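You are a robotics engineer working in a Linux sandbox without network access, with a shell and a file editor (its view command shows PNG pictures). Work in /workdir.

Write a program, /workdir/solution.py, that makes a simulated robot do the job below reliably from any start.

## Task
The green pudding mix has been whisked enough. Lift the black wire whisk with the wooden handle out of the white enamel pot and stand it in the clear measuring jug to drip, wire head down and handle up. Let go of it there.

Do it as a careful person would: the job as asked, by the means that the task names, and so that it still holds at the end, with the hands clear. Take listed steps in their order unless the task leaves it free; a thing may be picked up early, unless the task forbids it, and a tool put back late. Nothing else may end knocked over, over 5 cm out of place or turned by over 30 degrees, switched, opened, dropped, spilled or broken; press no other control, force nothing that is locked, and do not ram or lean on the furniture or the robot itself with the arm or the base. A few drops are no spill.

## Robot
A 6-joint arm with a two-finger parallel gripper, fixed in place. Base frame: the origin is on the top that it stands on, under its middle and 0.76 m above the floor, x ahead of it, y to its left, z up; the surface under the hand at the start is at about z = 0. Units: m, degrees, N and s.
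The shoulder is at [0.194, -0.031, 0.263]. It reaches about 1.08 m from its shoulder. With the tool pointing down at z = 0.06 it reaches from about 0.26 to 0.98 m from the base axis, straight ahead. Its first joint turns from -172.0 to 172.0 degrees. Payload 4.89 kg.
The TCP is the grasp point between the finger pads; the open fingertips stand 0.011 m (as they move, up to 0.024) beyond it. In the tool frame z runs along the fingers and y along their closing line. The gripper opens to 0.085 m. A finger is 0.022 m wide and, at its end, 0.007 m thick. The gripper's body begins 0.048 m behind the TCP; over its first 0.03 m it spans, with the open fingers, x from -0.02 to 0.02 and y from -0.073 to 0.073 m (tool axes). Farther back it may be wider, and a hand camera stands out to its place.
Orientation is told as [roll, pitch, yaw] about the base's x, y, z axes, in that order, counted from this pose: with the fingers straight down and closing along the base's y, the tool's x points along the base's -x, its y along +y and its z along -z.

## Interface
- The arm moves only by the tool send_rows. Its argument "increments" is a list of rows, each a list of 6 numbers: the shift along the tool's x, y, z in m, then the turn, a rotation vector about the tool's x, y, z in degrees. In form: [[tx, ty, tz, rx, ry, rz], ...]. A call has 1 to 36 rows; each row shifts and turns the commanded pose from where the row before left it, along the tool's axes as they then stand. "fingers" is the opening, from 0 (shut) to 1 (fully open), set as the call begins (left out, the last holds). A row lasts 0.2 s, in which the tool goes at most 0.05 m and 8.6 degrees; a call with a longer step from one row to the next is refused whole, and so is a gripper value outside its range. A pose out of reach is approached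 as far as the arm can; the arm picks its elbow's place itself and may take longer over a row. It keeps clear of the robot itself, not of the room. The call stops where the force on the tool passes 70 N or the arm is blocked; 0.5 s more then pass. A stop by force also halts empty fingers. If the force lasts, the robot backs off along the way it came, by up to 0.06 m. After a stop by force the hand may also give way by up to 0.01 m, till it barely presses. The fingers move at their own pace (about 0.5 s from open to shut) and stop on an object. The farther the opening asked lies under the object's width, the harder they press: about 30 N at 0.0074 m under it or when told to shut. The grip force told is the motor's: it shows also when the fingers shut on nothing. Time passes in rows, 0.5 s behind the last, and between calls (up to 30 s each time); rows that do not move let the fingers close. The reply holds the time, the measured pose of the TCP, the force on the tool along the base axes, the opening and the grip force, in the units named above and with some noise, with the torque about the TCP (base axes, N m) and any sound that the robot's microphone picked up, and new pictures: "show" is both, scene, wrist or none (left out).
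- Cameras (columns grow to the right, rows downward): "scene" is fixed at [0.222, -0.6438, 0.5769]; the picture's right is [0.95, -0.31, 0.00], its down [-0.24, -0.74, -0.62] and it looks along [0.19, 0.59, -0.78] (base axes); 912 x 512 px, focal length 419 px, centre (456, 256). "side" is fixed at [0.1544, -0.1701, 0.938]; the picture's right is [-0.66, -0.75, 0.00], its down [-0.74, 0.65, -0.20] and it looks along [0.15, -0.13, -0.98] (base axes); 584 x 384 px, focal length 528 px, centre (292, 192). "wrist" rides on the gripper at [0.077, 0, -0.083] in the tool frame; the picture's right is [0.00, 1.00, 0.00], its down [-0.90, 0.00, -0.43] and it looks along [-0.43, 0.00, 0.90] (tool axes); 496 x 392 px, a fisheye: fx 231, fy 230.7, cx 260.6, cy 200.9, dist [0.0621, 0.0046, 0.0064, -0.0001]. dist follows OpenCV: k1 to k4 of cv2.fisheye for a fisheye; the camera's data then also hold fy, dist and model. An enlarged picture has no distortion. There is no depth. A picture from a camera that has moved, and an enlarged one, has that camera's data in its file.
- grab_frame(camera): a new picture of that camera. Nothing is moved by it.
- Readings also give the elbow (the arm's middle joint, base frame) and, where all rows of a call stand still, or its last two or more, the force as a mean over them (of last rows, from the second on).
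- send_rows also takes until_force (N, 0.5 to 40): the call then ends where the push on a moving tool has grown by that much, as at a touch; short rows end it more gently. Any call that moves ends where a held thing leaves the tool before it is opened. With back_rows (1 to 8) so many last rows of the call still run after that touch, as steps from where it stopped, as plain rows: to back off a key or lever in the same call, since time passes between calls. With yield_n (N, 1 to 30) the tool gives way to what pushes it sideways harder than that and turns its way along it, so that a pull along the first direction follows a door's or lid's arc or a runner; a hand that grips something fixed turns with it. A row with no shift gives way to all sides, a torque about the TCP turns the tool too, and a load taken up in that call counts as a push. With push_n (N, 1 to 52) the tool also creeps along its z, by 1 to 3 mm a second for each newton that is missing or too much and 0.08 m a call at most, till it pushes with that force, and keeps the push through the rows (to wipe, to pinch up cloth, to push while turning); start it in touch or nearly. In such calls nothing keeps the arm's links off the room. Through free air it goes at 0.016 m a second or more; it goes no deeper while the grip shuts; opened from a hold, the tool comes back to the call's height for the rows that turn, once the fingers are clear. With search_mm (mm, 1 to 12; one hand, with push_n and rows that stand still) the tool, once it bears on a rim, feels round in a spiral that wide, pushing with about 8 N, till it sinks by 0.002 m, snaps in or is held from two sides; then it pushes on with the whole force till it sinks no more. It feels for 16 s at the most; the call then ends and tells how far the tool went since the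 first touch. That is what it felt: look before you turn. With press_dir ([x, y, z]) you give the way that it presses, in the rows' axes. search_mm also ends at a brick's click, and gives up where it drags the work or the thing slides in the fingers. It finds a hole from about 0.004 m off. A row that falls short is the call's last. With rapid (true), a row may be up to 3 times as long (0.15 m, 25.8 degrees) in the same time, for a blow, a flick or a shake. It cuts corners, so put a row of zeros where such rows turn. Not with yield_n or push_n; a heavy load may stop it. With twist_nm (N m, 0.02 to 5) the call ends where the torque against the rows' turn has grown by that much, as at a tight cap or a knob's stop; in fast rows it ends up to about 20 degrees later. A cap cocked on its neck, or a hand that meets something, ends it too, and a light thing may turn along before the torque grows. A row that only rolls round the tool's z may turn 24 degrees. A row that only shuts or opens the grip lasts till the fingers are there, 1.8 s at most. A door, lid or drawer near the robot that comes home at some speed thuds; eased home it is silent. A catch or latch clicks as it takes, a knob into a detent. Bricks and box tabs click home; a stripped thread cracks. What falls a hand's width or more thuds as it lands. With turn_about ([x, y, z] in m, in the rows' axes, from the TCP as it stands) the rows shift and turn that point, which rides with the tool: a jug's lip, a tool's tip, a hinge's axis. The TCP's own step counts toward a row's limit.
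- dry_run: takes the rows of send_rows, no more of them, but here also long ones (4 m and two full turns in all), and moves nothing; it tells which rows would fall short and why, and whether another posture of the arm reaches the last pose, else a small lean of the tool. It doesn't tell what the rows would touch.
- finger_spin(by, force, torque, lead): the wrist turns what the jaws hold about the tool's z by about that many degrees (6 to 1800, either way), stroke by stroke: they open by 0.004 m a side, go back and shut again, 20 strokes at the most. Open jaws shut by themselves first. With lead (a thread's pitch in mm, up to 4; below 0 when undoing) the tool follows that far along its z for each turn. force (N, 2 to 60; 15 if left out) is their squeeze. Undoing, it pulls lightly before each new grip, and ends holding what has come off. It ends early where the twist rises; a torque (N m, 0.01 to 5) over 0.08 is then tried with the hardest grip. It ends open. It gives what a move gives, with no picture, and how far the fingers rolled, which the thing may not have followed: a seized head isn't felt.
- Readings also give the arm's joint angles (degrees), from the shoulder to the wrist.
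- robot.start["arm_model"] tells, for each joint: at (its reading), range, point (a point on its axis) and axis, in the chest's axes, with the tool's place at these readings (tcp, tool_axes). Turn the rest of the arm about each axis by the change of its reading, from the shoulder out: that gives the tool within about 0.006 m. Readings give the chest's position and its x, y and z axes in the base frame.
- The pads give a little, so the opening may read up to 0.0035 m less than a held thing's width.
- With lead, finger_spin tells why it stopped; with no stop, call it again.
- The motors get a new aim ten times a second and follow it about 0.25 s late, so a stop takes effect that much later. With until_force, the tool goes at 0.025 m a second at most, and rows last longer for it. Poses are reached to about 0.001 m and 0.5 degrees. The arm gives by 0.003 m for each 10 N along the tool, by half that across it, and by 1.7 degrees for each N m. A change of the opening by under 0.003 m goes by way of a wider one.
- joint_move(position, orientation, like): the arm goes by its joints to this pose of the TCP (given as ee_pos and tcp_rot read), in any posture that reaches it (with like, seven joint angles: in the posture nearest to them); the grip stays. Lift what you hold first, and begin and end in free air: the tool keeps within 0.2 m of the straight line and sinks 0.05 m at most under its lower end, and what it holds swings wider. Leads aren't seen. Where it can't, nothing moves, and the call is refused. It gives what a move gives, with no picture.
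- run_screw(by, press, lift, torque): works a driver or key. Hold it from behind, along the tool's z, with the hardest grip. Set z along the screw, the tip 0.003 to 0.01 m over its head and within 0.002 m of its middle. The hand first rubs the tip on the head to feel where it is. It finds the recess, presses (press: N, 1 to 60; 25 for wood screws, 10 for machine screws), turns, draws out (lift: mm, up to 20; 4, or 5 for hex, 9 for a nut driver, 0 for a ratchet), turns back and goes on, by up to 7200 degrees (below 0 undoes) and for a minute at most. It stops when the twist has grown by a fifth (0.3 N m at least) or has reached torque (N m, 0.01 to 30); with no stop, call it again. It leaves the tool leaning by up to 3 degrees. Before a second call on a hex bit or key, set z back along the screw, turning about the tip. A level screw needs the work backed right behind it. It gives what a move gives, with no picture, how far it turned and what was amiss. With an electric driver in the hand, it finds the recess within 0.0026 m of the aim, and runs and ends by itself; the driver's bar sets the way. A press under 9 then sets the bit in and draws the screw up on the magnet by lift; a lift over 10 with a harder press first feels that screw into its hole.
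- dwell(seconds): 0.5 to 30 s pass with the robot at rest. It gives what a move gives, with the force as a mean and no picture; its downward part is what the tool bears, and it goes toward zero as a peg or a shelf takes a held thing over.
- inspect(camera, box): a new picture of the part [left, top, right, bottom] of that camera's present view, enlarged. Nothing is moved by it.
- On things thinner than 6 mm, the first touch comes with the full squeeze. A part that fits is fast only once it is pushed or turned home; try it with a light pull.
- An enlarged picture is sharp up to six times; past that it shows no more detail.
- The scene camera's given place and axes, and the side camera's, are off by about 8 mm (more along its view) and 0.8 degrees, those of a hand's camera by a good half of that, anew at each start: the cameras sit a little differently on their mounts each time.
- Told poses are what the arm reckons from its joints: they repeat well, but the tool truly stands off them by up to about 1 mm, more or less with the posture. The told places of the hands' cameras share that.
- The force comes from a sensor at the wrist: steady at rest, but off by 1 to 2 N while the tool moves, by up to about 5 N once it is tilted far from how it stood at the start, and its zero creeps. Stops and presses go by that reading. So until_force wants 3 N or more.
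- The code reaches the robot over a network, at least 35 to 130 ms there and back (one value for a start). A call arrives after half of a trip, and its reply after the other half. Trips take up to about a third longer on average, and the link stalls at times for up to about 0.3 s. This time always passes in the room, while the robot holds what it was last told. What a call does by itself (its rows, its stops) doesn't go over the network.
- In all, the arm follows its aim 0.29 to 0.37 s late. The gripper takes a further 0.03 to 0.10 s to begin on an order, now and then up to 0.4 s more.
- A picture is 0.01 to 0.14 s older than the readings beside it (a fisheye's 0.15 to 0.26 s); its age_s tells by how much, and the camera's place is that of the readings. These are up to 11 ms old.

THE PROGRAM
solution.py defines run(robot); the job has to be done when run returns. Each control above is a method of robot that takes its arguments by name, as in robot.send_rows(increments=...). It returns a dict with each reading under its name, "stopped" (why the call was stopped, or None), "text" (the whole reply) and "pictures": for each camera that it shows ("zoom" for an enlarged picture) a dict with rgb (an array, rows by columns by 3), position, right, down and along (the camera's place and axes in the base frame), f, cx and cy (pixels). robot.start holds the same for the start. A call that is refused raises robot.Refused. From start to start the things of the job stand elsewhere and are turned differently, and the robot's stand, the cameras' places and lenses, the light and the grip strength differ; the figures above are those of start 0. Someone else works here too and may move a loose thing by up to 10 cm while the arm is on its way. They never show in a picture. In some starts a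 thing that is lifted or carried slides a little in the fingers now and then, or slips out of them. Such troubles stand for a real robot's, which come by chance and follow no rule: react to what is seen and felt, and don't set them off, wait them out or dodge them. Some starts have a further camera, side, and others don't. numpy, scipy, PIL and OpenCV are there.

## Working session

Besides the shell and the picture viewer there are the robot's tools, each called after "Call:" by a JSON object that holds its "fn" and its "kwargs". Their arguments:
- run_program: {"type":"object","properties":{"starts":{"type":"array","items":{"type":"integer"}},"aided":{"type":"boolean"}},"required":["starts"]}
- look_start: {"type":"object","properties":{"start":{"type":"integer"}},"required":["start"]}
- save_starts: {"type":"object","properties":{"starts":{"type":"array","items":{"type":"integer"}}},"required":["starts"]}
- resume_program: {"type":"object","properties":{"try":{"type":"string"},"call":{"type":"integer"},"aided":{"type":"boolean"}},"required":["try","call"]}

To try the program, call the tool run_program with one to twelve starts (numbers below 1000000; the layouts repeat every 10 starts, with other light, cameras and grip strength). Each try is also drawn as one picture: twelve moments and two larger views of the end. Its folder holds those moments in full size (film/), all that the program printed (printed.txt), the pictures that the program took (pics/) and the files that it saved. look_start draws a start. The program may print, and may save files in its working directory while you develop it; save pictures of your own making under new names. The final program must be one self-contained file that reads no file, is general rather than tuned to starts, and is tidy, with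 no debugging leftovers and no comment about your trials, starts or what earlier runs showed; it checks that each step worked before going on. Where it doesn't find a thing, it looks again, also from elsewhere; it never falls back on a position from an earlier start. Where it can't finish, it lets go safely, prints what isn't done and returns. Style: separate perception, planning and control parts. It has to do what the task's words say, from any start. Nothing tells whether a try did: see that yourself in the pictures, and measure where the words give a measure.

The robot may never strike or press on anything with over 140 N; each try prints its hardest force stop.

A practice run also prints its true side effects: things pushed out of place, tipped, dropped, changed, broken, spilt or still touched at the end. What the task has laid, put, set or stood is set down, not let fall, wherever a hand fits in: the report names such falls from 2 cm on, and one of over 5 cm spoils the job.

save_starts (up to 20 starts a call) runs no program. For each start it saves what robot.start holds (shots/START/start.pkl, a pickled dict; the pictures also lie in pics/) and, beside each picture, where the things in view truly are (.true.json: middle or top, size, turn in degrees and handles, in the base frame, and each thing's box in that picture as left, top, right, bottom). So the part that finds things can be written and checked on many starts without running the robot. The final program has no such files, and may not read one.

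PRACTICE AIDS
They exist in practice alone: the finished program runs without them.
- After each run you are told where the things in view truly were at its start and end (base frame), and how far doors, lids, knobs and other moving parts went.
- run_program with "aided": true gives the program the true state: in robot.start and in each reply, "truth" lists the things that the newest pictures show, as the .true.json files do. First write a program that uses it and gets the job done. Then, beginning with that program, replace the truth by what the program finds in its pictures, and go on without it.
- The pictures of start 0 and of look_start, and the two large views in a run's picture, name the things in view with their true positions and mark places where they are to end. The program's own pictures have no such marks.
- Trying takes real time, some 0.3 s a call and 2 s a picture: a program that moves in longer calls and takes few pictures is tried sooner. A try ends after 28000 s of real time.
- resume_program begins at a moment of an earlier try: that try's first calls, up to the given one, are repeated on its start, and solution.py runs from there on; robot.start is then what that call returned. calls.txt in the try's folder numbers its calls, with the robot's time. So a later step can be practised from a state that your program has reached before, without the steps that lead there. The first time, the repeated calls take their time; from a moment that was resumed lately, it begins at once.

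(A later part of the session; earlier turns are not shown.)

```bash
cd /workdir; sed -n 1,520p solution.py
```

```text
"""Lift the whisk out of the pot and stand it, head down, in the measuring jug.

Perception fits shape models of the wooden handle and of the clear jug to the pictures.
Planning picks grasps and paths that the arm can reach with room to spare.
Control runs them and checks each step by sight and touch.
Units are metres and degrees, in the base frame unless told otherwise.
"""
from collections import namedtuple
from contextlib import suppress
from functools import cached_property
from itertools import chain, product

import cv2
import numpy as np
from scipy import interpolate, ndimage, optimize
from scipy.spatial.transform import Rotation

# ---------------------------------------------------------------------------------------
# Shapes and geometry
# ---------------------------------------------------------------------------------------

WHISK_LENGTH = 0.302
HANDLE_LENGTH = 0.125
HANDLE_RADIUS = 0.012
HANDLE_END_RADIUS = 0.010
HEAD_RADIUS = 0.032
HEAD_FROM_TIP = 0.055            # where the wire head is widest
WIRE_LOOPS = 0.0001 * np.array([  # points on each loop: two offsets across, distance from the butt
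    [(-12, -98, 1410), (-32, -229, 2010), (-38, -283, 2510), (-29, -196, 2782), (-2, -6, 2868),
     (15, 162, 2766), (24, 228, 2510), (21, 198, 2010), (7, 108, 1410)],
    [(26, -97, 1410), (75, -247, 2010), (94, -296, 2510), (71, -207, 2809), (13, -15, 2929),
     (-55, 212, 2807), (-84, 296, 2510), (-69, 241, 2010), (-26, 100, 1410)],
    [(80, 34, 1410), (165, 36, 2010), (196, -23, 2510), (141, -63, 2776), (-8, 0, 2917),
     (-195, 25, 2810), (-268, 31, 2510), (-241, 26, 2010), (-103, 18, 1410)],
    [(86, -13, 1410), (198, -17, 2010), (246, -17, 2510), (187, -22, 2810), (-22, 7, 2935),
     (-219, 93, 2810), (-243, 150, 2510), (-180, 184, 2010), (-86, 66, 1410)],
    [(89, -74, 1410), (231, -44, 2010), (304, -1, 2560), (245, 68, 2883), (-12, 21, 2985),
     (-217, -44, 2819), (-273, -101, 2510), (-238, -160, 2010), (-101, -59, 1410)]])

JUG_HEIGHT = 0.145
JUG_FLOOR = 0.004
JUG_RIM_RADIUS = 0.0595
JUG_BASE_RADIUS = 0.0495
JUG_SPOUT_REACH = 0.071
JUG_HANDLE_REACH = 0.105
JUG_HANDLE_WIDTH = 0.021

POT_RADIUS = 0.105
POT_HEIGHT = 0.092

FULL_OPENING = 0.085
GRASP_OPENING = 0.052
PAD_REACH = 0.024                # of the shut fingers, beyond the TCP
PALM_DEPTH = 0.048               # behind it

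UP = np.array([0.0, 0.0, 1.0])
TOOL_DOWN = np.diag([-1.0, 1.0, -1.0])


def unit(v):
    v = np.asarray(v, float)
    return v / np.maximum(np.linalg.norm(v, axis=-1, keepdims=True), 1e-12)


def heading(degrees):
    return np.array([np.cos(np.radians(degrees)), np.sin(np.radians(degrees)), 0.0])


def bearing(v):
    return np.degrees(np.arctan2(v[1], v[0]))


def wrap(degrees):
    return (degrees + 180.0) % 360.0 - 180.0


def turn(axis, degrees):
    return Rotation.from_rotvec(unit(axis) * np.radians(degrees)).as_matrix()


def angle_between(a, b):
    return np.degrees(np.arccos(np.clip(unit(a) @ unit(b), -1.0, 1.0)))


def at_height(point, z):
    return np.array([point[0], point[1], z])


def flat_distance(a, b):
    return np.hypot(a[0] - b[0], a[1] - b[1])


class Pose(namedtuple("Pose", "p R")):
    """Place of the TCP and the tool's axes as columns."""

    def shifted(self, by):
        return Pose(self.p + by, self.R)

    def raised_to(self, z):
        return self.shifted(max(z - self.p[2], 0.0) * UP)

    def backed_off(self, distance):
        return self.shifted(-distance * self.R[:, 2])

    def point(self, in_tool):
        return self.p + self.R @ in_tool

    def turn_to(self, other):
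        """Rotation vector, in degrees about this pose's own axes, that leads to the other."""
        return Rotation.from_matrix(self.R.T @ other.R).as_rotvec(degrees=True)


class Whisk(namedtuple("Whisk", "butt axis")):
    """The free end of the handle and the unit vector from the head towards it."""

    def along(self, distance):
        return self.butt - distance * self.axis

    @property
    def head(self):
        return self.along(WHISK_LENGTH - HEAD_FROM_TIP)

    @property
    def tip(self):
        return self.along(WHISK_LENGTH)

    @property
    def elevation(self):
        return 90.0 - angle_between(self.axis, UP)

    @property
    def slant(self):
        """For a whisk in the tool frame: its head's angle from the fingers, towards the camera."""
        return np.degrees(np.arctan2(-self.axis[0], -self.axis[2]))

    @property
    def hovering(self):
        """How far it is above resting, with head or butt, on the counter or a vessel's floor."""
        head_depth = HEAD_RADIUS + 0.025 * np.maximum(self.axis[..., 2], 0.0)
        return np.minimum(self.head[..., 2] - head_depth, self.butt[..., 2] - HANDLE_RADIUS)

    def seen_from(self, pose):
        return Whisk(pose.R.T @ (self.butt - pose.p), pose.R.T @ self.axis)

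    def carried_by(self, pose):
        return Whisk(pose.point(self.butt), pose.R @ self.axis)


Jug = namedtuple("Jug", "centre spout")      # middle of the foot, bearing of the spout


# ---------------------------------------------------------------------------------------
# Perception
# ---------------------------------------------------------------------------------------

WOOD_TINT = np.array([0.21, -0.445])         # log(red / green), log(blue / green)
WOOD_SPREAD = np.array([0.09, 0.16])
GREY_TINT = np.array([-0.05, 0.01])
SIDE_POINTS, END_POINTS = 20, 7              # on each side and end of the handle's outline


class View:
    """One picture, or its top rows, with its camera: pinhole or fisheye."""

    def __init__(self, picture, offset=np.zeros(3), rows=None):
        self.rgb = np.asarray(picture["rgb"], np.float32)[:rows]
        self.axes = unit([picture["right"], picture["down"], picture["along"]])
        self.position = picture["position"] + offset @ self.axes
        self.focal = np.array([picture["f"], picture.get("fy") or picture["f"]])
        self.centre = np.array([picture["cx"], picture["cy"]])
        self.dist = picture.get("dist") if picture.get("model") == "fisheye" else None
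        self.size = np.array(self.rgb.shape[1::-1])
        self.smooth = cv2.GaussianBlur(self.rgb, (0, 0), 0.8)
        self.value = self.smooth.max(axis=2)
        self.tint = np.log((self.smooth[..., ::2] + 2.0) / (self.smooth[..., 1:2] + 2.0))
        well_lit = (self.value > 25) & (self.value < 245)
        self.cast = self.tint[well_lit].sum(axis=0) / (well_lit.sum() + 1)

    def _bent(self, angle):
        return angle * np.polyval([*self.dist[::-1], 1.0], angle * angle)

    def project(self, points):
        """Pixel (column, row) of each point; far outside the picture for those behind it."""
        local = (points - self.position) @ self.axes.T
        across, depth = local[..., :2], local[..., 2:]
        if self.dist is None:
            plane = across / np.maximum(depth, 1e-4)
        else:
            off = np.maximum(np.linalg.norm(across, axis=-1, keepdims=True), 1e-9)
            plane = across / off * self._bent(np.minimum(np.arctan2(off, depth), 1.6))
        return plane * self.focal + self.centre

    def rays(self, pixels):
        plane = (np.asarray(pixels, float) - self.centre) / self.focal
        if self.dist is not None:
            off = np.maximum(np.linalg.norm(plane, axis=-1, keepdims=True), 1e-9)
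            angles = np.linspace(0.0, 1.5, 200)
            plane = plane / off * np.tan(np.interp(off, self._bent(angles), angles))
        return unit(np.concatenate([plane, np.ones_like(plane[..., :1])], axis=-1) @ self.axes)

    def on_plane(self, pixels, z):
        rays = self.rays(pixels)
        return self.position + rays * (z - self.position[2]) / np.minimum(rays[..., 2:], -1e-6)

    def pixel_size(self, point):
        return np.linalg.norm(point - self.position, axis=-1) / self.focal[0]

    def shows(self, pixels, margin=2.0):
        return np.all((pixels > margin) & (pixels < self.size - margin), axis=-1)

    @staticmethod
    def sample(image, pixels):
        """The image's values at a two-dimensional array of pixels; zero outside it."""
        places = np.clip(pixels - 0.5, -9.0, 9999.0).astype(np.float32)
        return cv2.remap(image, places, None, cv2.INTER_LINEAR)

    @cached_property
    def wood(self):
        """How like the handle's wood each pixel's colour is, from 0 to 1."""
        off = (self.tint - 0.5 * self.cast - WOOD_TINT) / WOOD_SPREAD
        return np.exp(-0.5 * np.sum(off * off, axis=2)).astype(np.float32)

    @cached_property
    def wire(self):
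        """How like a thin black line each pixel is, from 0 to 1."""
        value = self.rgb.max(axis=2) + 6.0
        disc = cv2.getStructuringElement(cv2.MORPH_ELLIPSE, (11, 11))
        around = cv2.morphologyEx(value, cv2.MORPH_CLOSE, disc)
        return np.clip((0.85 - value / around) / 0.55, 0.0, 1.0)


def pad_outline():
    """Pairs of points just inside and just outside the open pads' outline, in the tool frame."""
    inner, outer, edge, tip = FULL_OPENING / 2, FULL_OPENING / 2 + 0.007, 0.011, 0.011
    stretches = [((-edge, inner, -0.020), (-edge, inner, tip - 0.002), (0, -1, 0), 10),
                 ((0.002 - edge, inner, tip), (edge - 0.002, inner, tip), (0, -1, 0), 8),
                 ((edge, inner + 0.001, tip), (edge, outer - 0.001, tip), (0.7, 0, 0.7), 5),
                 ((edge, outer, tip - 0.002), (edge, outer, 0.0), (0, 1, 0), 5)]
    pairs = np.vstack([np.linspace(a, b, count)[:, None] + np.outer([-0.0007, 0.0007], outward)
                       for a, b, outward, count in stretches])
    return np.vstack([pairs, pairs * [1, -1, 1]])


def mount_offset(sights):
    """How far the hand camera sits from its told place, along its own axes.

    The sights are (view, pose) with the fingers open; the pads serve as the known mark.
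    """
    offset = np.zeros(3)
    for step, counts in ((0.0012, (11, 11, 9)), (0.0003, (5, 5, 7))):
        grid = np.array(list(product(*(range(-n, n + 1) for n in counts))))
        trials = offset + step * grid * [1, 1, 2]
        merit = -0.01 * np.sum((trials / [0.005, 0.005, 0.01]) ** 2, axis=1)
        for view, pose in sights:
            points = pose.p + pad_outline().reshape(-1, 3) @ pose.R.T
            pixels = view.project(points - (trials @ view.axes)[:, None])
            value = view.sample(view.value, pixels) + 10.0
            contrast = np.log(value[:, 1::2] / value[:, ::2])
            merit += np.mean(np.tanh(np.maximum(contrast, -0.6 * contrast) / 0.6), axis=1)
        offset = trials[merit.argmax()]
    return offset


def wooden_bars(view):
    """The two ends and the half width, in pixels, of each long wood-coloured patch."""
    depth = cv2.distanceTransform((view.wood > 0.25).astype(np.uint8), cv2.DIST_L2, 5)
    depth[view.value < 15] = 0.0
    bars = []
    for _ in range(14):
        peak = np.unravel_index(depth.argmax(), depth.shape)
        half = depth[peak]
        if half < 2.2:
            break
        labels = ndimage.label(depth > 0.5 * half, np.ones((3, 3)))[0]
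        core = labels == labels[peak]
        pixels = np.argwhere(core)[:, ::-1] + 0.5
        middle = pixels.mean(axis=0)
        direction = np.linalg.svd(pixels - middle, full_matrices=False)[2][0]
        spread = (pixels - middle) @ direction
        reach = np.array([spread.min() - 0.5 * half, spread.max() + 0.5 * half])
        if np.ptp(reach) > 2.8 * half:
            bars.append((middle + reach[:, None] * direction, np.percentile(depth[core], 92) + 0.5))
        depth[ndimage.maximum_filter(core, size=2 * int(half) + 1)] = 0.0
    return bars


def whisks_on_bar(views, ends, half):
    """For either end as the butt, the whisk that fits a bar in the first of the views.

    It best rests on something, and lies on wood in the other views too.
    """
    view = views[0]
    sideways = unit((ends[1] - ends[0])[::-1] * [1, -1]) * half
    width = np.linalg.norm(np.diff(view.rays(ends.mean(axis=0) + [sideways, -sideways]), axis=0))
    first, second = view.rays(ends)
    sight, length = unit(first + second), np.linalg.norm(first - second)
    stretch, slope = (grid.reshape(-1, 1) for grid in np.meshgrid(np.linspace(-0.4, 0.4, 81),
                                                                  np.linspace(-1.3, 1.3, 101)))
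    distance = 2 * HANDLE_RADIUS / width * np.exp(stretch)
    span = HANDLE_LENGTH * np.cos(slope) + 2 * HANDLE_END_RADIUS * np.abs(np.sin(slope))
    shape_misfit = ((stretch / (0.05 + 1.0 / half)) ** 2
                    + (np.log(span / distance / length) / (0.02 + 0.3 / half)) ** 2)[:, 0]
    for across in (first - second, second - first):
        axes = np.cos(slope) * unit(across) + np.sin(slope) * sight
        whisks = Whisk(view.position + distance * sight + HANDLE_LENGTH / 2 * axes, axes)
        hovering = whisks.hovering
        unsupported = np.minimum((hovering / 0.015) ** 2, 5.0 + (hovering / 0.06) ** 2)
        head_up = np.interp(axes[:, 2], (-0.9, -0.75, -0.3, -0.1), (20, 2, 2, 0))
        misfit = shape_misfit + unsupported + 9.0 * (hovering < -0.04) + head_up
        spines = whisks.along(np.linspace(0.0, HANDLE_LENGTH, 10)[:, None, None])
        for other in views[1:]:
            wood = cv2.GaussianBlur(other.wood, (0, 0), half / 2)
            cover = other.sample(wood, other.project(spines)).mean(axis=0)
            misfit += 30.0 * (cover[misfit < 25.0].max(initial=0.0) - cover)
        best = misfit.argmin()
        if misfit[best] < 5.0 + 5.0 * len(views):
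            yield Whisk(whisks.butt[best], axes[best])


def wire_evidence(view, whisk):
    """How much of the way from the handle to the head is crossed by thin black lines."""
    distances = np.linspace(HANDLE_LENGTH + 0.015, WHISK_LENGTH - HEAD_FROM_TIP, 24)
    centres = whisk.along(distances[:, None])
    sideways = unit(np.cross(whisk.axis, centres - view.position))
    radii = np.linspace(0.012, HEAD_RADIUS, len(centres))[:, None, None]
    across = np.linspace(-1.0, 1.0, 61)[:, None]
    pixels = view.project(centres[:, None] + radii * across * sideways[:, None])
    value = view.sample(view.rgb.max(axis=2), pixels) + 6.0
    darkness = 1.0 - value / ndimage.grey_closing(value, size=(1, 25))
    return np.mean(darkness.max(axis=1) * view.shows(pixels).all(axis=1))


def handle_outline(whisk, eye):
    """Points on the handle's outline as seen from the eye, and the outward direction at each."""
    to_eye = eye - whisk.butt
    height = to_eye @ whisk.axis
    near = to_eye - height * whisk.axis
    cosine = min(HANDLE_RADIUS / np.linalg.norm(near), 0.9)
    near = unit(near)
    side = np.cross(whisk.axis, near)
    spine = whisk.along(np.linspace(0.008, HANDLE_LENGTH - 0.008, SIDE_POINTS)[:, None])
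    points, outward = [], []
    for sign in (1.0, -1.0):
        radial = cosine * near + sign * np.sqrt(1.0 - cosine ** 2) * side
        points.append(spine + HANDLE_RADIUS * radial)
        outward.append(np.tile(radial, (len(spine), 1)))
    arc = np.linspace(-0.5, 0.5, END_POINTS)[:, None]
    for distance, sign in ((0.0, 1.0), (HANDLE_LENGTH, -1.0)):
        facing = sign * (height + distance) > 0.0
        radial = np.cos(arc) * (-near if facing else near) + np.sin(arc) * side
        points.append(whisk.along(distance) + HANDLE_END_RADIUS * radial)
        ray = unit(whisk.along(distance) - eye)
        outward.append(np.tile(sign * (whisk.axis - (whisk.axis @ ray) * ray), (len(arc), 1)))
    return np.vstack(points), unit(np.vstack(outward))


def find_edges(view, whisk, reach):
    """Where the wood ends, within reach of each outline point: pixel, normal and weight."""
    points, outward = handle_outline(whisk, view.position)
    pixels = view.project(points)
    normals = unit(view.project(points + 0.001 * outward) - pixels)
    reaches = reach * np.where(np.abs(outward @ whisk.axis) > 0.1, 2.5, 1.0)
    limit = np.maximum(reaches / view.pixel_size(points), 2.0)[:, None]
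    pixel = np.median(view.pixel_size(points))
    sheen = int(2 * max(3.0, 0.002 / pixel))
    count = 2 * (int(limit.max()) + sheen)
    steps = np.arange(-count, count + 1) / 2.0
    lines = pixels[:, None] + steps[:, None] * normals[:, None]

    light = ndimage.gaussian_filter1d(view.sample(view.rgb ** 1.6, lines), 1.4, axis=1, order=1)
    change = np.linalg.norm(light, axis=2)
    contrast = change / (view.sample(view.value, lines) + 25.0) ** 1.6
    matt = cv2.morphologyEx(view.wood, cv2.MORPH_CLOSE, np.ones((int(0.010 / pixel) | 1,) * 2))
    wood = ndimage.uniform_filter1d(view.sample(matt, lines), sheen - 1, axis=1)
    inside, outside = np.roll(wood, sheen, axis=1), np.roll(wood, -sheen, axis=1)
    ending = 2.0 * np.clip(inside - 0.97 * outside, 0.0, 0.5)
    is_peak = change >= ndimage.maximum_filter1d(change, 3, axis=1)
    usable = is_peak & (np.abs(steps) <= limit) & view.shows(lines, margin=5.0)
    merit = usable * ending * contrast / (contrast + 0.02) * (1.0 - 0.3 * np.abs(steps) / limit)

    rows = np.arange(len(points))
    best = np.clip((merit * np.sqrt(contrast)).argmax(axis=1), 1, len(steps) - 2)
    before, at, after = (change[rows, best + shift] for shift in (-1, 0, 1))
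    between = np.clip(0.25 * (after - before) / (2 * at - before - after + 1e-6), -0.5, 0.5)
    return pixels + (steps[best] + between)[:, None] * normals, normals, merit[rows, best]


def fit_handle(views, guess, reaches=(0.010, 0.005, 0.0025, 0.0015), level=False):
    """The resting whisk near the guess whose handle fits the edges, and the share that agree.

    With level, the height of either end is about known from the guess.
    """
    middle, ends = guess.along(HANDLE_LENGTH / 2), np.array([[0.0], [HANDLE_LENGTH]])
    sideways = unit(np.cross(guess.axis, middle - views[0].position))
    frame = np.array([np.cross(sideways, guess.axis), sideways, guess.axis])
    pixel = views[0].pixel_size(middle)
    butt_play = 0.004 if len(views) > 1 else 0.001
    play = np.array([0.05, 0.05, 0.05, 0.5, 0.5, 0.7 * pixel / 3, butt_play])
    parts = np.repeat([[1, 0], [0, 1], [0, 0]], (2 * SIDE_POINTS, END_POINTS, END_POINTS), axis=0)
    parts = np.tile(parts, (len(views), 1))

    def varied(x):
        axis = unit(guess.axis + x[3:5] @ frame[:2])
        return Whisk(middle + x[:3] @ frame + HANDLE_LENGTH / 2 * axis, axis)

    def errors(x):
        """In pixels; the last two parameters allow for sides and a butt that show a little off."""
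        outlines = [view.project(handle_outline(varied(x), view.position)[0]) for view in views]
        return np.sum((np.vstack(outlines) - edges) * normals, axis=1) + parts @ x[5:] / pixel

    def residuals(x):
        whisk = varied(x)
        height = ((whisk.along(ends) - guess.along(ends))[:, 2] / 0.0007 if level
                  else 3.0 * np.arcsinh(whisk.hovering / 0.005) / len(views) ** 2)
        return np.r_[slack * np.arcsinh(errors(x) / slack) * weights, x / play, height]

    x = np.zeros(7)
    for reach in reaches:
        found = [find_edges(view, varied(x), reach) for view in views]
        edges, normals, weights = map(np.concatenate, zip(*found))
        slack = max(0.4, 0.1 * reach / pixel)
        x = optimize.least_squares(residuals, x, x_scale=0.01, max_nfev=25).x
    shown = views[0].shows(edges, 5.0)
    agreeing = (np.abs(errors(x)) < max(0.7, 0.0008 / pixel)) & (weights > 0.15)
    return varied(x), agreeing.sum() / max(shown.sum(), 20)


def whisk_sightings(views):
    """(score from 0 to 1, roughly placed whisk) for each likely bar in the first view."""
    view = views[0]
    for ends, half in wooden_bars(view):
        length = np.linalg.norm(ends[1] - ends[0])
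        fill = view.sample(view.wood, np.linspace(*ends, 30)[None]).mean()
        clarity = min(length / 40.0, 1.0) * min(length / half / 7.0, 1.0) * min(fill / 0.6, 1.0)
        for whisk in whisks_on_bar(views, ends, half) if clarity > 0.2 else ():
            fitted, agreement = fit_handle(views, whisk, (0.006, 0.003))
            yield clarity * agreement * wire_evidence(view, fitted), whisk


def sight_whisk(views, ruled_out=()):
    """The whisk, roughly placed by the view that shows it best, or None."""
    sightings = [(score, whisk) for view in views for score, whisk in whisk_sightings([view])
                 if all(flat_distance(whisk.butt, place) > 0.04 for place in ruled_out)]
    return max([(0.3, None)] + sightings, key=lambda sighting: sighting[0])[1]


def survey_whisk(views, expected):
    """The resting whisk as two views of the hand camera place it, or None."""
    guesses = [expected] + [whisk for pair in (views, views[::-1])
                            for score, whisk in whisk_sightings(pair) if score > 0.1]
    scored = [(0.18, None)]
    for whisk, agreement in (fit_handle(views, guess) for guess in guesses):
        wires = min(max(wire_evidence(view, whisk) for view in views), 0.5)
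        resting = np.interp(whisk.hovering, (-0.03, -0.02, 0.03, 0.12), (0.0, 1.0, 1.0, 0.6))
        scored.append((agreement * wires * resting, whisk))
    return max(scored, key=lambda option: option[0])[1]


def track_whisk(view, expected):
    """The resting whisk, if one view shows it close to where it is expected."""
    fits = [fit_handle([view], expected, reaches, level=True)
            for reaches in ((0.004, 0.002, 0.0015), (0.012, 0.005, 0.0025, 0.0015))]
    whisk, agreement = max(fits, key=lambda fit: fit[1])
    return whisk if agreement > 0.35 else None


def wire_curves(count, roll):
    """Points along each wire loop, in the frame of a whisk that is rolled by so much."""
    spans = np.sqrt(np.linalg.norm(np.diff(WIRE_LOOPS, axis=1), axis=2)).mean(axis=0)
    knots = np.r_[0.0, np.cumsum(spans)]
    loops = interpolate.CubicSpline(knots, WIRE_LOOPS, axis=1, bc_type="natural")
    return loops(np.linspace(0.03, 0.97, count) * knots[-1]) @ turn(UP, roll).T


class WireMatcher:
    """Tells how well curves in a picture run along thin black lines."""

    def __init__(self, view, blur):
        self.bends = [-blur ** 2 * ndimage.gaussian_filter(view.wire, blur, order=order)
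                      for order in ((2, 0), (1, 1), (0, 2))]

    def match(self, curves, shifts=(0.0,), order=1):
        """Total over the last two axes of an array of pixels, for each sideways shift."""
        dx, dy = np.moveaxis(unit(np.gradient(curves, axis=-2)), -1, 0)
        totals = []
        for shift in shifts:
            cells = [curves[..., 1] - 0.5, curves[..., 0] - 0.5 + shift]
            yy, xy, xx = (ndimage.map_coordinates(bend, cells, order=order) for bend in self.bends)
            across = xx * dy * dy - 2 * xy * dx * dy + yy * dx * dx
            totals.append(np.sum(across - np.abs(xx + yy - across), axis=(-2, -1)))
        return np.array(totals)


def search_swing(view, grip, held):
    """The held whisk, swung about the spot between the pads so that its handle is on edges."""
    pivot = held.along(held.butt @ held.axis)
    turns = [turn([0, 1, 0], slant - held.slant) for slant in range(0, 112, 3)]
    trials = [Whisk(pivot + R @ (held.butt - pivot), R @ held.axis) for R in turns]
    merits = [find_edges(view, trial.carried_by(grip), 0.0012)[2].sum() for trial in trials]
    merits = ndimage.gaussian_filter1d(merits, 1.0, mode="nearest")
    return trials[merits.argmax()] if merits.max() > 10.0 else held


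def search_head(view, grip, held):
    """Of all small swings and slides of the whisk, the one that puts its loops on wires.

    Gives its own axes (as rows) and its butt in the tool frame, and its roll.
    """
    butt = turn([0, 1, 0], held.slant).T @ held.butt * [1, 0, 1]
    butts = butt + np.arange(-0.018, 0.025, 0.006)[:, None] * UP
    rolls, shifts = np.arange(0, 360, 10), (-3.0, -1.0, 1.0, 3.0)
    curves = butts[:, None, None, None] + np.array([wire_curves(14, roll) for roll in rolls])
    matcher, options = WireMatcher(view, 1.8), []
    for slant in held.slant + np.arange(-7.5, 8.0, 0.75):
        axes = turn([0, 1, 0], slant).T
        merit = matcher.match(view.project(grip.p + curves @ (axes @ grip.R.T)), shifts, order=0)
        shift, slide, roll = np.unravel_index(merit.argmax(), merit.shape)
        axes = turn([1, 0, 0], -0.3 * shifts[shift]).T @ axes
        options.append((merit.max(), axes, butts[slide] @ axes, rolls[roll]))
    return max(options, key=lambda option: option[0])[1:]
```

```bash
cd /workdir; sed -n 520,1010p solution.py
```

```text
    return max(options, key=lambda option: option[0])[1:]


def fit_load(view, grip, held):
    """The whisk in the fingers as both wires and handle show it, and how clearly the wires do."""
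    frame, butt, roll = search_head(view, grip, held)
    grasped, wires = -butt @ frame[2], wire_curves(40, roll)
    play = np.array([3.0, 2.0, 30.0, 3.0, 50.0, 50.0, 0.4])

    def varied(x):
        """The whisk shifted (mm), turned (mm at its head) and rolled, and its wires' pixels."""
        axes = Rotation.from_rotvec(x[3:6] * [0.005, 0.005, 0.04]).as_matrix().T @ frame
        shift = grasped * (frame[2] - axes[2]) + 0.001 * x[:3] @ frame
        whisk = Whisk(butt + shift, -axes[2]).carried_by(grip)
        return whisk, view.project(whisk.butt + wires @ axes @ grip.R.T)

    def cost(x):
        whisk, curves = varied(x)
        outline, outward = handle_outline(whisk, view.position)
        outline += 0.001 * x[6] * outward * (np.abs(outward @ whisk.axis) < 0.1)[:, None]
        errors = np.sum((view.project(outline) - edges) * normals, axis=1)
        return (weights @ np.log1p((errors / slack) ** 2) - 5.0 * matcher.match(curves)[0]
                + 0.5 * np.sum((x / play) ** 2))

    x = np.zeros(7)
    for blur, reach, slack in ((1.8, 0.004, 1.2), (1.1, 0.002, 0.6)):
        matcher = WireMatcher(view, blur)
        edges, normals, weights = find_edges(view, varied(x)[0], reach)
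        points = handle_outline(varied(x)[0], view.position)[0]
        beyond_pads = (points - grip.p) @ grip.R[:, 2] > PAD_REACH
        weights *= view.shows(view.project(points), 5.0) & beyond_pads
        x = optimize.minimize(cost, x, method="BFGS", options=dict(eps=0.01, maxiter=25)).x
    whisk, curves = varied(x)
    return whisk, matcher.match(curves)[0] / max(view.shows(curves).sum(), 60)


def held_whisk(view, grip, held):
    """The whisk as it now sits in the fingers, in the tool frame.

    The handle tells the swing roughly; the wires, where enough of them show, tell it exactly.
    """
    rough = search_swing(view, grip, held)
    whisk, clarity = fit_load(view, grip, rough)
    if clarity > 0.09:
        return whisk.seen_from(grip)
    return rough if abs(rough.slant - held.slant) > 6.0 else held


class LevelPicture:
    """A square of a level plane as a view shows it: where its edges run and its colours fade."""

    STEP = 0.002

    def __init__(self, view, z, around, reach):
        marks = np.arange(-reach, reach, self.STEP)
        x, y = np.meshgrid(around[0] + marks, around[1] + marks)
        self.points = np.dstack([x, y, np.full_like(x, z)])
        pixels = view.project(self.points)
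        steep = unit(view.position - self.points)[..., 2] > 0.35
        seen = view.shows(pixels) & steep & (view.sample(view.value, pixels) > 8.0)
        self.seen = ndimage.minimum_filter(seen, 5).astype(np.float32)

        slopes = self._slopes(view.sample(view.rgb, pixels), 0.6)
        double = ndimage.gaussian_filter(np.sum(slopes * slopes, axis=2), 0.8)
        power = ndimage.gaussian_filter(np.sum(np.abs(slopes) ** 2, axis=2), 0.8)
        grain = np.percentile(np.r_[power[self.seen > 0], 1.0], 30) + 1.0
        crest = np.minimum(power / (ndimage.gaussian_filter(power, 2.5) + grain), 1.3)
        self.edge_strength = self.seen * crest * np.abs(double) / (power + grain)
        self.edge_normal = np.angle(double) / 2

        colourfulness = np.linalg.norm(view.tint - 0.5 * view.cast - GREY_TINT, axis=2)
        slopes = self._slopes(view.sample(colourfulness.astype(np.float32), pixels), 0.8)
        self.colouring = self.seen * slopes / np.hypot(np.abs(slopes), 0.1)

    @staticmethod
    def _slopes(image, blur):
        image = cv2.GaussianBlur(image, (0, 0), blur)
        return cv2.Sobel(image, -1, 1, 0) + 1j * cv2.Sobel(image, -1, 0, 1)

    def _round_mean(self, field, radius, order):
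        """Mean over a circle round each place of the part of a field that turns with the circle."""
        half = int(radius / self.STEP) + 4
        y, x = np.mgrid[-half:half + 1, -half:half + 1]
        ring = np.exp(-0.5 * ((np.hypot(x, y) - radius / self.STEP) / 0.8) ** 2)
        kernel = ring / ring.sum() * np.exp(1j * order * np.arctan2(y, x))
        return sum(cv2.filter2D(part(field).astype(np.float32), -1, part(kernel),
                                borderType=cv2.BORDER_CONSTANT) for part in (np.real, np.imag))

    def circle_edges(self, radius):
        """For each place: how much of a circle round it runs along an edge."""
        return sum(self._round_mean(self.edge_strength * np.exp(1j * order * self.edge_normal),
                                    radius, order) for order in (2, 4, 6)) / 3

    def circle_veil(self, radius):
        """For each place: how much of a circle round it has paler colours inside than outside."""
        return self._round_mean(self.colouring, radius, 1)

    def stroke_edges(self, start, end):
        """How much of the line between two points runs along an edge."""
        cells = (np.linspace(start, end, 12)[None, :, :2] - self.points[0, 0, :2]) / self.STEP
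        rows, columns = np.clip(np.round(cells[0].T[::-1]).astype(int), 0, len(self.points) - 1)
        off = self.edge_normal[rows, columns] - np.radians(bearing(end - start) + 90.0)
        return np.mean(self.edge_strength[rows, columns] * (np.cos(2 * off) + np.cos(4 * off))) / 2


def jug_scores(view, around, reach):
    """Places on the counter, and how well the jug's rim and floor show over each of them."""
    rim = LevelPicture(view, JUG_HEIGHT, around, reach + JUG_RIM_RADIUS)
    floor = LevelPicture(view, JUG_FLOOR, around, reach + JUG_RIM_RADIUS)
    scores = (0.45 * rim.circle_edges(JUG_RIM_RADIUS) + 0.15 * rim.circle_veil(JUG_RIM_RADIUS)
              + 0.4 * ndimage.maximum_filter(floor.circle_edges(JUG_BASE_RADIUS), 3))
    places = rim.points * [1, 1, 0]
    return places, scores * (np.abs(places - at_height(around, 0.0)).max(axis=2) < reach)


def locate_jug(view, expected, measured=False):
    """The jug's exact place in one view of the hand camera, if it shows well enough.

    In the place where it was measured before, a part of it will do.
    """
    places, scores = jug_scores(view, expected, 0.14)
    if measured:
        scores += 0.18 * (np.linalg.norm(places - expected, axis=2) < 0.008)
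    best = np.unravel_index(scores.argmax(), scores.shape)
    return places[best] if scores[best] > 0.38 else None


def sight_jug(views, around, reach, least, ruled_out=()):
    """The jug's rough place by all views together, outside each (place, radius) ruled out."""
    total = 0.0
    for view in views:
        places, scores = jug_scores(view, around, reach)
        total = total + np.maximum(ndimage.maximum_filter(scores, 11) - 0.15, 0.0)
    for place, radius in ruled_out:
        total[np.linalg.norm(places - place, axis=2) < radius] = 0.0
    best = np.unravel_index(ndimage.gaussian_filter(total, 3).argmax(), total.shape)
    return places[best] if total[best] > least else None


def spout_bearing(view, centre):
    """Which way the spout points, from its two flanks and the sides of the handle opposite."""
    rim = LevelPicture(view, JUG_HEIGHT - 0.003, centre, JUG_HANDLE_REACH + 0.01)

    def evidence(spout):
        ahead, total = heading(spout), 0.0
        for sign in (1, -1):
            side = centre + sign * JUG_HANDLE_WIDTH / 2 * heading(spout + 90)
            total += rim.stroke_edges(side - (JUG_RIM_RADIUS + 0.005) * ahead,
                                      side - (JUG_HANDLE_REACH - 0.01) * ahead)
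            total += rim.stroke_edges(centre + JUG_RIM_RADIUS * 1.04 * heading(spout + sign * 22),
                                      centre + JUG_SPOUT_REACH * heading(spout + sign * 3))
        return total

    return max(range(-180, 180, 3), key=evidence)


class Eyes:
    """Takes the pictures, and learns from the open pads how the hand camera sits."""

    def __init__(self, robot):
        self.robot = robot
        self.fixed_cameras = [name for name in robot.start["pictures"] if name != "wrist"]
        self.first_views = [View(picture) for picture in robot.start["pictures"].values()]
        self.pad_sights, self.offset = [], np.zeros(3)

    def _picture(self, camera):
        return self.robot.grab_frame(camera=camera)["pictures"][camera]

    def fixed_views(self):
        return [View(self._picture(camera)) for camera in self.fixed_cameras]

    def wrist_view(self, pose, gap):
        """What the hand camera shows beyond the gripper's palm."""
        picture = self._picture("wrist")
        if len(self.pad_sights) < 3 and gap > FULL_OPENING - 0.002:
            self.pad_sights.append((View(picture), pose))
            self.offset = mount_offset(self.pad_sights)
        palm = View(picture, self.offset).project(pose.point([0.022, 0.0, -PALM_DEPTH]))
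        return View(picture, self.offset, rows=int(palm[1]))


# ---------------------------------------------------------------------------------------
# Planning
# ---------------------------------------------------------------------------------------

Scene = namedtuple("Scene", "pot jug", defaults=(None, None))    # where they stand, if known

STAND_LOW = np.array([-0.135, -0.225, 0.0])  # the robot's own plate and camera pole
STAND_HIGH = np.array([0.160, 0.150, 0.102])
POLE = np.array([-0.085, -0.175, 0.0])
POLE_RADIUS = 0.03
FOREARM_RADII = (0.074, 0.06, 0.05, 0.04, 0.036, 0.036, 0.036, 0.036, 0.05, 0.071)  # at each tenth
CAMERA_IN_TOOL = np.array([0.077, 0.0, -0.083])
CAMERA_AXIS = np.array([-0.43, 0.0, 0.90])
HAND_BALLS = (((0, 0, -0.12), 0.062), ((0, 0, -0.08), 0.04), (CAMERA_IN_TOOL, 0.035),
              ((0, 0.04, -0.05), 0.025), ((0, -0.04, -0.05), 0.025),
              ((0, GRASP_OPENING / 2, 0), 0.008), ((0, -GRASP_OPENING / 2, 0), 0.008))
PAD_CORNERS = np.array([(x, side * (y + 0.007), z) for x, side in product((-0.011, 0.011), (-1, 1))
                        for y, z in ((HANDLE_RADIUS, PAD_REACH), (GRASP_OPENING / 2, 0.021))])

EASY_LOW = np.array([-360, -40, 12, -360, 15, -360])     # joint angles that keep the elbow over
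EASY_HIGH = np.array([360, 360, 360, 360, 165, 360])     # the stand, and arm and wrist bent

CLUTTER_HEIGHT = 0.21                        # cartons and bottles on the counter
TRAVEL_HEIGHT = 0.32
VIEW_HEIGHT = 0.42                           # of the hand camera
ENTRY_HEIGHT = JUG_HEIGHT + 0.03             # of the whisk's tip
CARRY_HEIGHT = ENTRY_HEIGHT + HEAD_FROM_TIP  # of its head
APPROACH = 0.09
RETREAT = 0.11
JUG_SLANT = 66.0                             # the most with which the whisk can be stood upright
REST_LEAN = 16.0                             # nearly touches the rim of the jug


class Arm:
    """Kinematics of the arm in its elbow-up posture, and its room to move."""

    def __init__(self, start):
        model = start["arm_model"]
        points = np.delete(np.array(model["point"]), 2, axis=0)
        axes = unit(np.delete(np.array(model["axis"]), 2, axis=0))
        across = axes[1]
        self.low, self.high = np.delete(np.array(model["range"]), 2, axis=0).T
        self.shoulder = points[0] + UP * start["chest position"][2]
        self.upper = np.linalg.norm(np.cross(points[2] - points[1], across))
        self.fore = np.linalg.norm(np.cross(points[3] - points[2], across))
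        self.side = (points[5] - points[0]) @ across
        self.wrist = abs((points[5] - points[4]) @ axes[4])
        self.tool = (np.array(model["tcp"]) - points[4]) @ axes[5]
        self.avoided = []

    def solve(self, poses):
        """Joint angles and the links' points and axes: NaN if too near, stretched if too far."""
        p = np.array([pose.p for pose in poses])
        R = np.array([pose.R for pose in poses])
        z = R[:, :, 2]
        wrist = p - self.tool * z
        rel = wrist - self.shoulder
        with np.errstate(invalid="ignore"):
            pan = (np.arctan2(rel[:, 1], rel[:, 0])
                   - np.arcsin(self.side / np.hypot(rel[:, 0], rel[:, 1])))
        ahead = np.stack([np.cos(pan), np.sin(pan), 0 * pan], axis=1)
        across = np.cross(UP, ahead)
        out = unit(np.cross(z, across))
        pitch = np.arctan2(-out[:, 2], np.sum(out * ahead, axis=1))
        fore_end = rel - self.wrist * out - self.side * across
        r, h = np.sum(fore_end * ahead, axis=1), fore_end[:, 2]
        bend = np.arccos(np.clip((r * r + h * h - self.upper ** 2 - self.fore ** 2)
                                 / (2 * self.upper * self.fore), -1.0, 1.0))
        lift = np.arctan2(r, h) - np.arctan2(self.fore * np.sin(bend),
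                                             self.upper + self.fore * np.cos(bend))
        swing = np.arccos(np.clip(np.sum(z * across, axis=1), -1, 1))
        roll = np.arctan2(-np.sum(R[:, :, 1] * out, axis=1), -np.sum(R[:, :, 0] * out, axis=1))
        q = np.degrees(np.stack([pan, lift, bend, lift + bend - pitch, swing, -roll], axis=1))
        q[:, 0] = wrap(q[:, 0])
        elbow = self.upper * (ahead * np.sin(lift)[:, None] + UP * np.cos(lift)[:, None])
        links = dict(p=p, R=R, wrist=wrist, out=out, across=across,
                     elbow=self.shoulder + elbow, fore_end=self.shoulder + fore_end)
        return q, links

    def angles(self, pose):
        return self.solve([pose])[0][0]

    def avoid(self, pose):
        """Make paths dearer that come near a pose which the arm failed to get to."""
        self.avoided.append(self.angles(pose))

    @staticmethod
    def orientation(q):
        return (turn(UP, q[0]) @ turn([0, 1, 0], q[1] + q[2] - q[3])
                @ turn([-1, 0, 0], q[4] - 90.0) @ turn(-UP, q[5]) @ TOOL_DOWN)

    def rate(self, poses, scene, held=None, leaving=False):
        """Cost of a path: 0 with ample room, infinite where it cannot be followed.

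        When the arm is leaving the first pose, the path only has to be no tighter than that.
        """
        q, links = self.solve(poses)
        if np.isnan(q).any() or np.abs(np.diff(q, axis=0)).max(initial=0.0) > 90.0:
            return np.inf
        slack = np.minimum(q - np.maximum(self.low, EASY_LOW), np.minimum(self.high, EASY_HIGH) - q)
        body, surroundings, lowest = self._room(links, scene, held)
        room = np.column_stack([(slack - 2.0) / 12.0, body / 0.05, surroundings / 0.03])
        if (room < (np.minimum(room[0] - 0.01, 0.0) if leaving else 0.0)).any():
            return np.inf
        tightness = np.clip(1.0 - room.min(axis=0), 0.0, 1.0) ** 2
        nearness = [1.0 - np.abs(q - angles).max(axis=1).min() / 25.0 for angles in self.avoided]
        return (0.75 * tightness[:6].sum() + 3.0 * tightness[6:].sum()
                + 2.0 * np.fmax(nearness, 0.0).sum()
                + max(0.0, CLUTTER_HEIGHT + 0.02 - lowest) / 0.03)

    def _room(self, links, scene, held):
        """Each pose's gap to the robot itself and to the surroundings; the wrist's lowest point."""
        p, R, wrist, out = links["p"], links["R"], links["wrist"], links["out"]
        across, elbow, fore_end = links["across"], links["elbow"], links["fore_end"]
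        housings = [(fore_end + t * across, 0.047) for t in (-0.02, 0.05)]
        housings += [(wrist - t * out, 0.047) for t in (0.125, 0.06, 0.0)]
        housings += [(wrist + t * R[:, :, 2], 0.045) for t in (-0.025, 0.05, 0.09)]
        hand = [(p + R @ np.array(centre), radius) for centre, radius in HAND_BALLS]
        load = [] if held is None else [(p + R @ held.head, HEAD_RADIUS + 0.01),
                                        (p + R @ held.along(0.15), 0.02)]
        shoulder, offset = self.shoulder, self.side * across
        limbs = [(shoulder + offset + t * (elbow - shoulder), 0.062) for t in (0.0, 0.3, 0.6, 1.0)]
        limbs += [(elbow + i / 10 * (fore_end - elbow), r) for i, r in enumerate(FOREARM_RADII)]
        pole = (POLE, POLE + 1.5 * UP, POLE_RADIUS)
        trunk = [(at_height(shoulder, 0.0), shoulder + 0.02 * UP, 0.066), pole,
                 (shoulder, shoulder + 1.15 * offset, 0.066),
                 (shoulder + offset, elbow + offset, 0.055)]
        body = np.min([gap_to_rods(housings + hand + load, trunk), gap_to_rods(limbs, [pole]),
                       gap_to_rods(hand + load, [(elbow, fore_end, 0.042)])], axis=0)
        lowest = min(centre[:, 2].min() - radius for centre, radius in housings[:5])
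        return body, gap_to_scene(housings + hand, scene), lowest


def stack_balls(balls):
    return np.array([centre for centre, _ in balls]), np.array([[radius] for _, radius in balls])


def gap_to_rods(balls, rods):
    centres, radii = stack_balls(balls)
    gaps = []
    for a, b, radius in rods:
        t = np.sum((centres - a) * (b - a), axis=-1) / np.sum((b - a) ** 2, axis=-1)
        nearest = a + np.clip(t, 0.0, 1.0)[..., None] * (b - a)
        gaps.append((np.linalg.norm(centres - nearest, axis=-1) - radii - radius).min(axis=0))
    return np.min(gaps, axis=0)


def gap_to_drum(points, centre, radius, height):
    beside = np.hypot(points[..., 0] - centre[0], points[..., 1] - centre[1]) - radius
    return np.hypot(np.maximum(beside, 0.0), np.maximum(points[..., 2] - height, 0.0))


def gap_to_scene(balls, scene):
    """The gap to the counter, the robot's plate, the pot and the jug."""
    centres, radii = stack_balls(balls)
    beside = np.maximum(np.maximum(STAND_LOW - centres, centres - STAND_HIGH), 0.0)
    gaps = [centres[..., 2], np.linalg.norm(beside, axis=-1)]
    if scene.pot is not None:
        gaps.append(gap_to_drum(centres, scene.pot, POT_RADIUS, POT_HEIGHT))
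    if scene.jug is not None:
        foot, spout = scene.jug.centre, heading(scene.jug.spout)
        wall = np.interp(centres[..., 2], (0.0, JUG_HEIGHT), (JUG_BASE_RADIUS, JUG_RIM_RADIUS))
        for ahead, radius in ((0.0, wall), (JUG_SPOUT_REACH - 0.025, 0.025),
                              (0.025 - JUG_HANDLE_REACH, 0.025)):
            gaps.append(gap_to_drum(centres, foot + ahead * spout, radius, JUG_HEIGHT))
    return (np.min(gaps, axis=0) - radii).min(axis=0)


def straight(a, b, pivot=np.zeros(3), steps=8):
    """Poses from a to b along which the pivot, a point of the tool, goes in a straight line."""
    rotation = a.turn_to(b)
    path = []
    for t in np.linspace(0.0, 1.0, steps + 1):
        R = a.R @ Rotation.from_rotvec(t * rotation, degrees=True).as_matrix()
        path.append(Pose((1 - t) * a.point(pivot) + t * b.point(pivot) - R @ pivot, R))
    return path


def swept(arm, a, b, bow, pivot=np.zeros(3), steps=16):
    """Poses from a to b, turning as the joints allow.

    With bow 0 the pivot goes in a straight line, with bow 1 in an arc round the robot.
    """
    qa, qb = arm.solve([a, b])[0]
    if np.isnan(qa).any() or np.isnan(qb).any():
        return straight(a, b, pivot, steps)
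    first, last = a.point(pivot) - arm.shoulder, b.point(pivot) - arm.shoulder
    path = []
    for t in np.linspace(0.0, 1.0, steps + 1):
        line = (1 - t) * first + t * last
        radius = (1 - t) * np.hypot(*first[:2]) + t * np.hypot(*last[:2])
        arc = at_height(radius * heading((1 - t) * bearing(first) + t * bearing(last)), line[2])
        R = arm.orientation((1 - t) * qa + t * qb)
        path.append(Pose(arm.shoulder + (1 - bow) * line + bow * arc - R @ pivot, R))
    return path


def cheapest(options):
    """The (cost, plan) of least cost; the plan is None if none is feasible."""
    cost, plan = min(options, key=lambda option: option[0], default=(np.inf, None))
    return (cost, plan) if np.isfinite(cost) else (np.inf, None)


def plan_rise(arm, here, height):
    """The empty hand's way up, with a swing round the robot if the elbow would get wedged."""
    low, options = here.raised_to(height - 0.09), []
    for swing in (0, 8, -8, 16, -16):
        R = turn(UP, swing)
        aside = Pose(arm.shoulder + R @ (low.p - arm.shoulder), R @ low.R)
        path = [here] + straight(low, aside, steps=2) + [aside.raised_to(height)]
        options.append((arm.rate(path, Scene(), leaving=True) + arm.rate(path[-1:], Scene())
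                        + abs(swing) / 16.0, path))
    return cheapest(options)[1] or options[0][1]


def plan_travel(arm, a, b, scene, held=None):
    """A level way between two poses in free air."""
    pivot = np.zeros(3) if held is None else held.head
    options = []
    for bow in (0.0, 0.5, 1.0, 1.5):
        path = swept(arm, a, b, bow, pivot)
        options.append((arm.rate(path, scene, held, leaving=True) + 0.3 * bow, path))
        if options[-1][0] < 0.3 * bow + 0.15:
            break
    return cheapest(options)


def looking_down(yaw):
    return turn(UP, yaw) @ TOOL_DOWN


def best_reached(arm, here, options, scene, held, tries):
    """Of (cost, goal, plan), the plan that is cheapest with the way to its goal, and that way."""
    ways = []
    for cost, goal, plan in sorted(options, key=lambda option: option[0])[:tries]:
        if cost < cheapest(ways)[0]:
            extra, way = plan_travel(arm, here, goal, scene, held)
            ways.append((cost + extra, (plan, way)))
    return cheapest(ways)[1] or (None, None)


def plan_view(arm, here, target, height, scene, held=None, yaw=None):
    """A way to hold the hand camera over a target that neither fingers nor load then hide."""
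    options = []
    for choice, aside, across in product(range(-180, 180, 15), (0.02, 0.09, 0.15, -0.06),
                                         (0.0,) if held is None else (0.13, -0.13)):
        R = looking_down(choice)
        camera = at_height(target - aside * heading(choice) + across * R[:, 1], height)
        goal = Pose(camera - R @ CAMERA_IN_TOOL, R)
        wanted = arm.angles(here)[5] - arm.angles(goal)[5] if yaw is None else wrap(choice - yaw)
        cost = arm.rate([goal], scene, held) + abs(wanted) / 200.0 + max(3.0 * aside, -15.0 * aside)
        if np.isfinite(cost):
            options.append((cost, goal, None))
    return best_reached(arm, here, options, scene, held, 12)[1]


def plan_sidestep(arm, here, scene):
    """A short level move across the hand camera's view."""
    across = unit(at_height(here.R[:, 1], 0.0))
    paths = [[here, here.shifted(step * across)] for step in (0.07, -0.07)]
    return cheapest([(arm.rate(path, scene, leaving=True) + 0.1 * np.linalg.norm(path[1].p), path)
                     for path in paths])[1]


def off_counter(pose):
    """The pose, raised if need be so that the pads stay clear of the counter."""
    return pose.raised_to(0.003 - (PAD_CORNERS @ pose.R[2]).min())


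def grasp_pose(whisk, slant, roll, from_butt):
    """The fingers at slant to the handle, the camera facing the head; None if they cannot close."""
    over = turn(whisk.axis, roll) @ unit(UP - whisk.axis * whisk.axis[2])
    sine, cosine = np.sin(np.radians(slant)), np.cos(np.radians(slant))
    z = -cosine * whisk.axis - sine * over
    x = -sine * whisk.axis + cosine * over
    room = PALM_DEPTH - 0.011 - HANDLE_RADIUS * sine
    place = whisk.along(min(from_butt, room / max(cosine, 0.1)))
    grasp = Pose(place, np.column_stack([x, np.cross(z, x), z]))
    raised = off_counter(grasp)
    return raised if raised.p[2] < grasp.p[2] + 0.018 else None


def holding(held, head, yaw, lean):
    """The pose that puts the held whisk's head there, its handle leaning towards yaw."""
    R = looking_down(yaw)
    wanted = UP * np.cos(np.radians(lean)) + heading(yaw) * np.sin(np.radians(lean))
    now = R @ held.axis
    R = turn(np.cross(now, wanted), angle_between(now, wanted)) @ R
    return Pose(head - R @ held.head, R)


def carrying_lean(held):
    """The lean of the whisk that leaves the tool upright, or nearly so."""
    return min(held.slant, JUG_SLANT)


def plan_lift(arm, here, held, scene):
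    """Up off its support, then turned head down with the head kept over the same spot."""
    whisk = held.carried_by(here)
    clear = here.shifted(0.03 * UP)
    options = []
    for swing, head_height in product((0, 15, -15, 30, -30, 60, -60), (0.26, CARRY_HEIGHT)):
        top = holding(held, at_height(whisk.head, head_height), bearing(whisk.axis) + swing,
                      carrying_lean(held))
        path = [here] + straight(clear, top, held.head)
        cost = arm.rate(path, scene, leaving=True) + abs(swing) / 60.0 + 8.0 * (0.26 - head_height)
        options.append((cost, path))
        if options[-1][0] < 0.2:
            break
    return cheapest(options)
```

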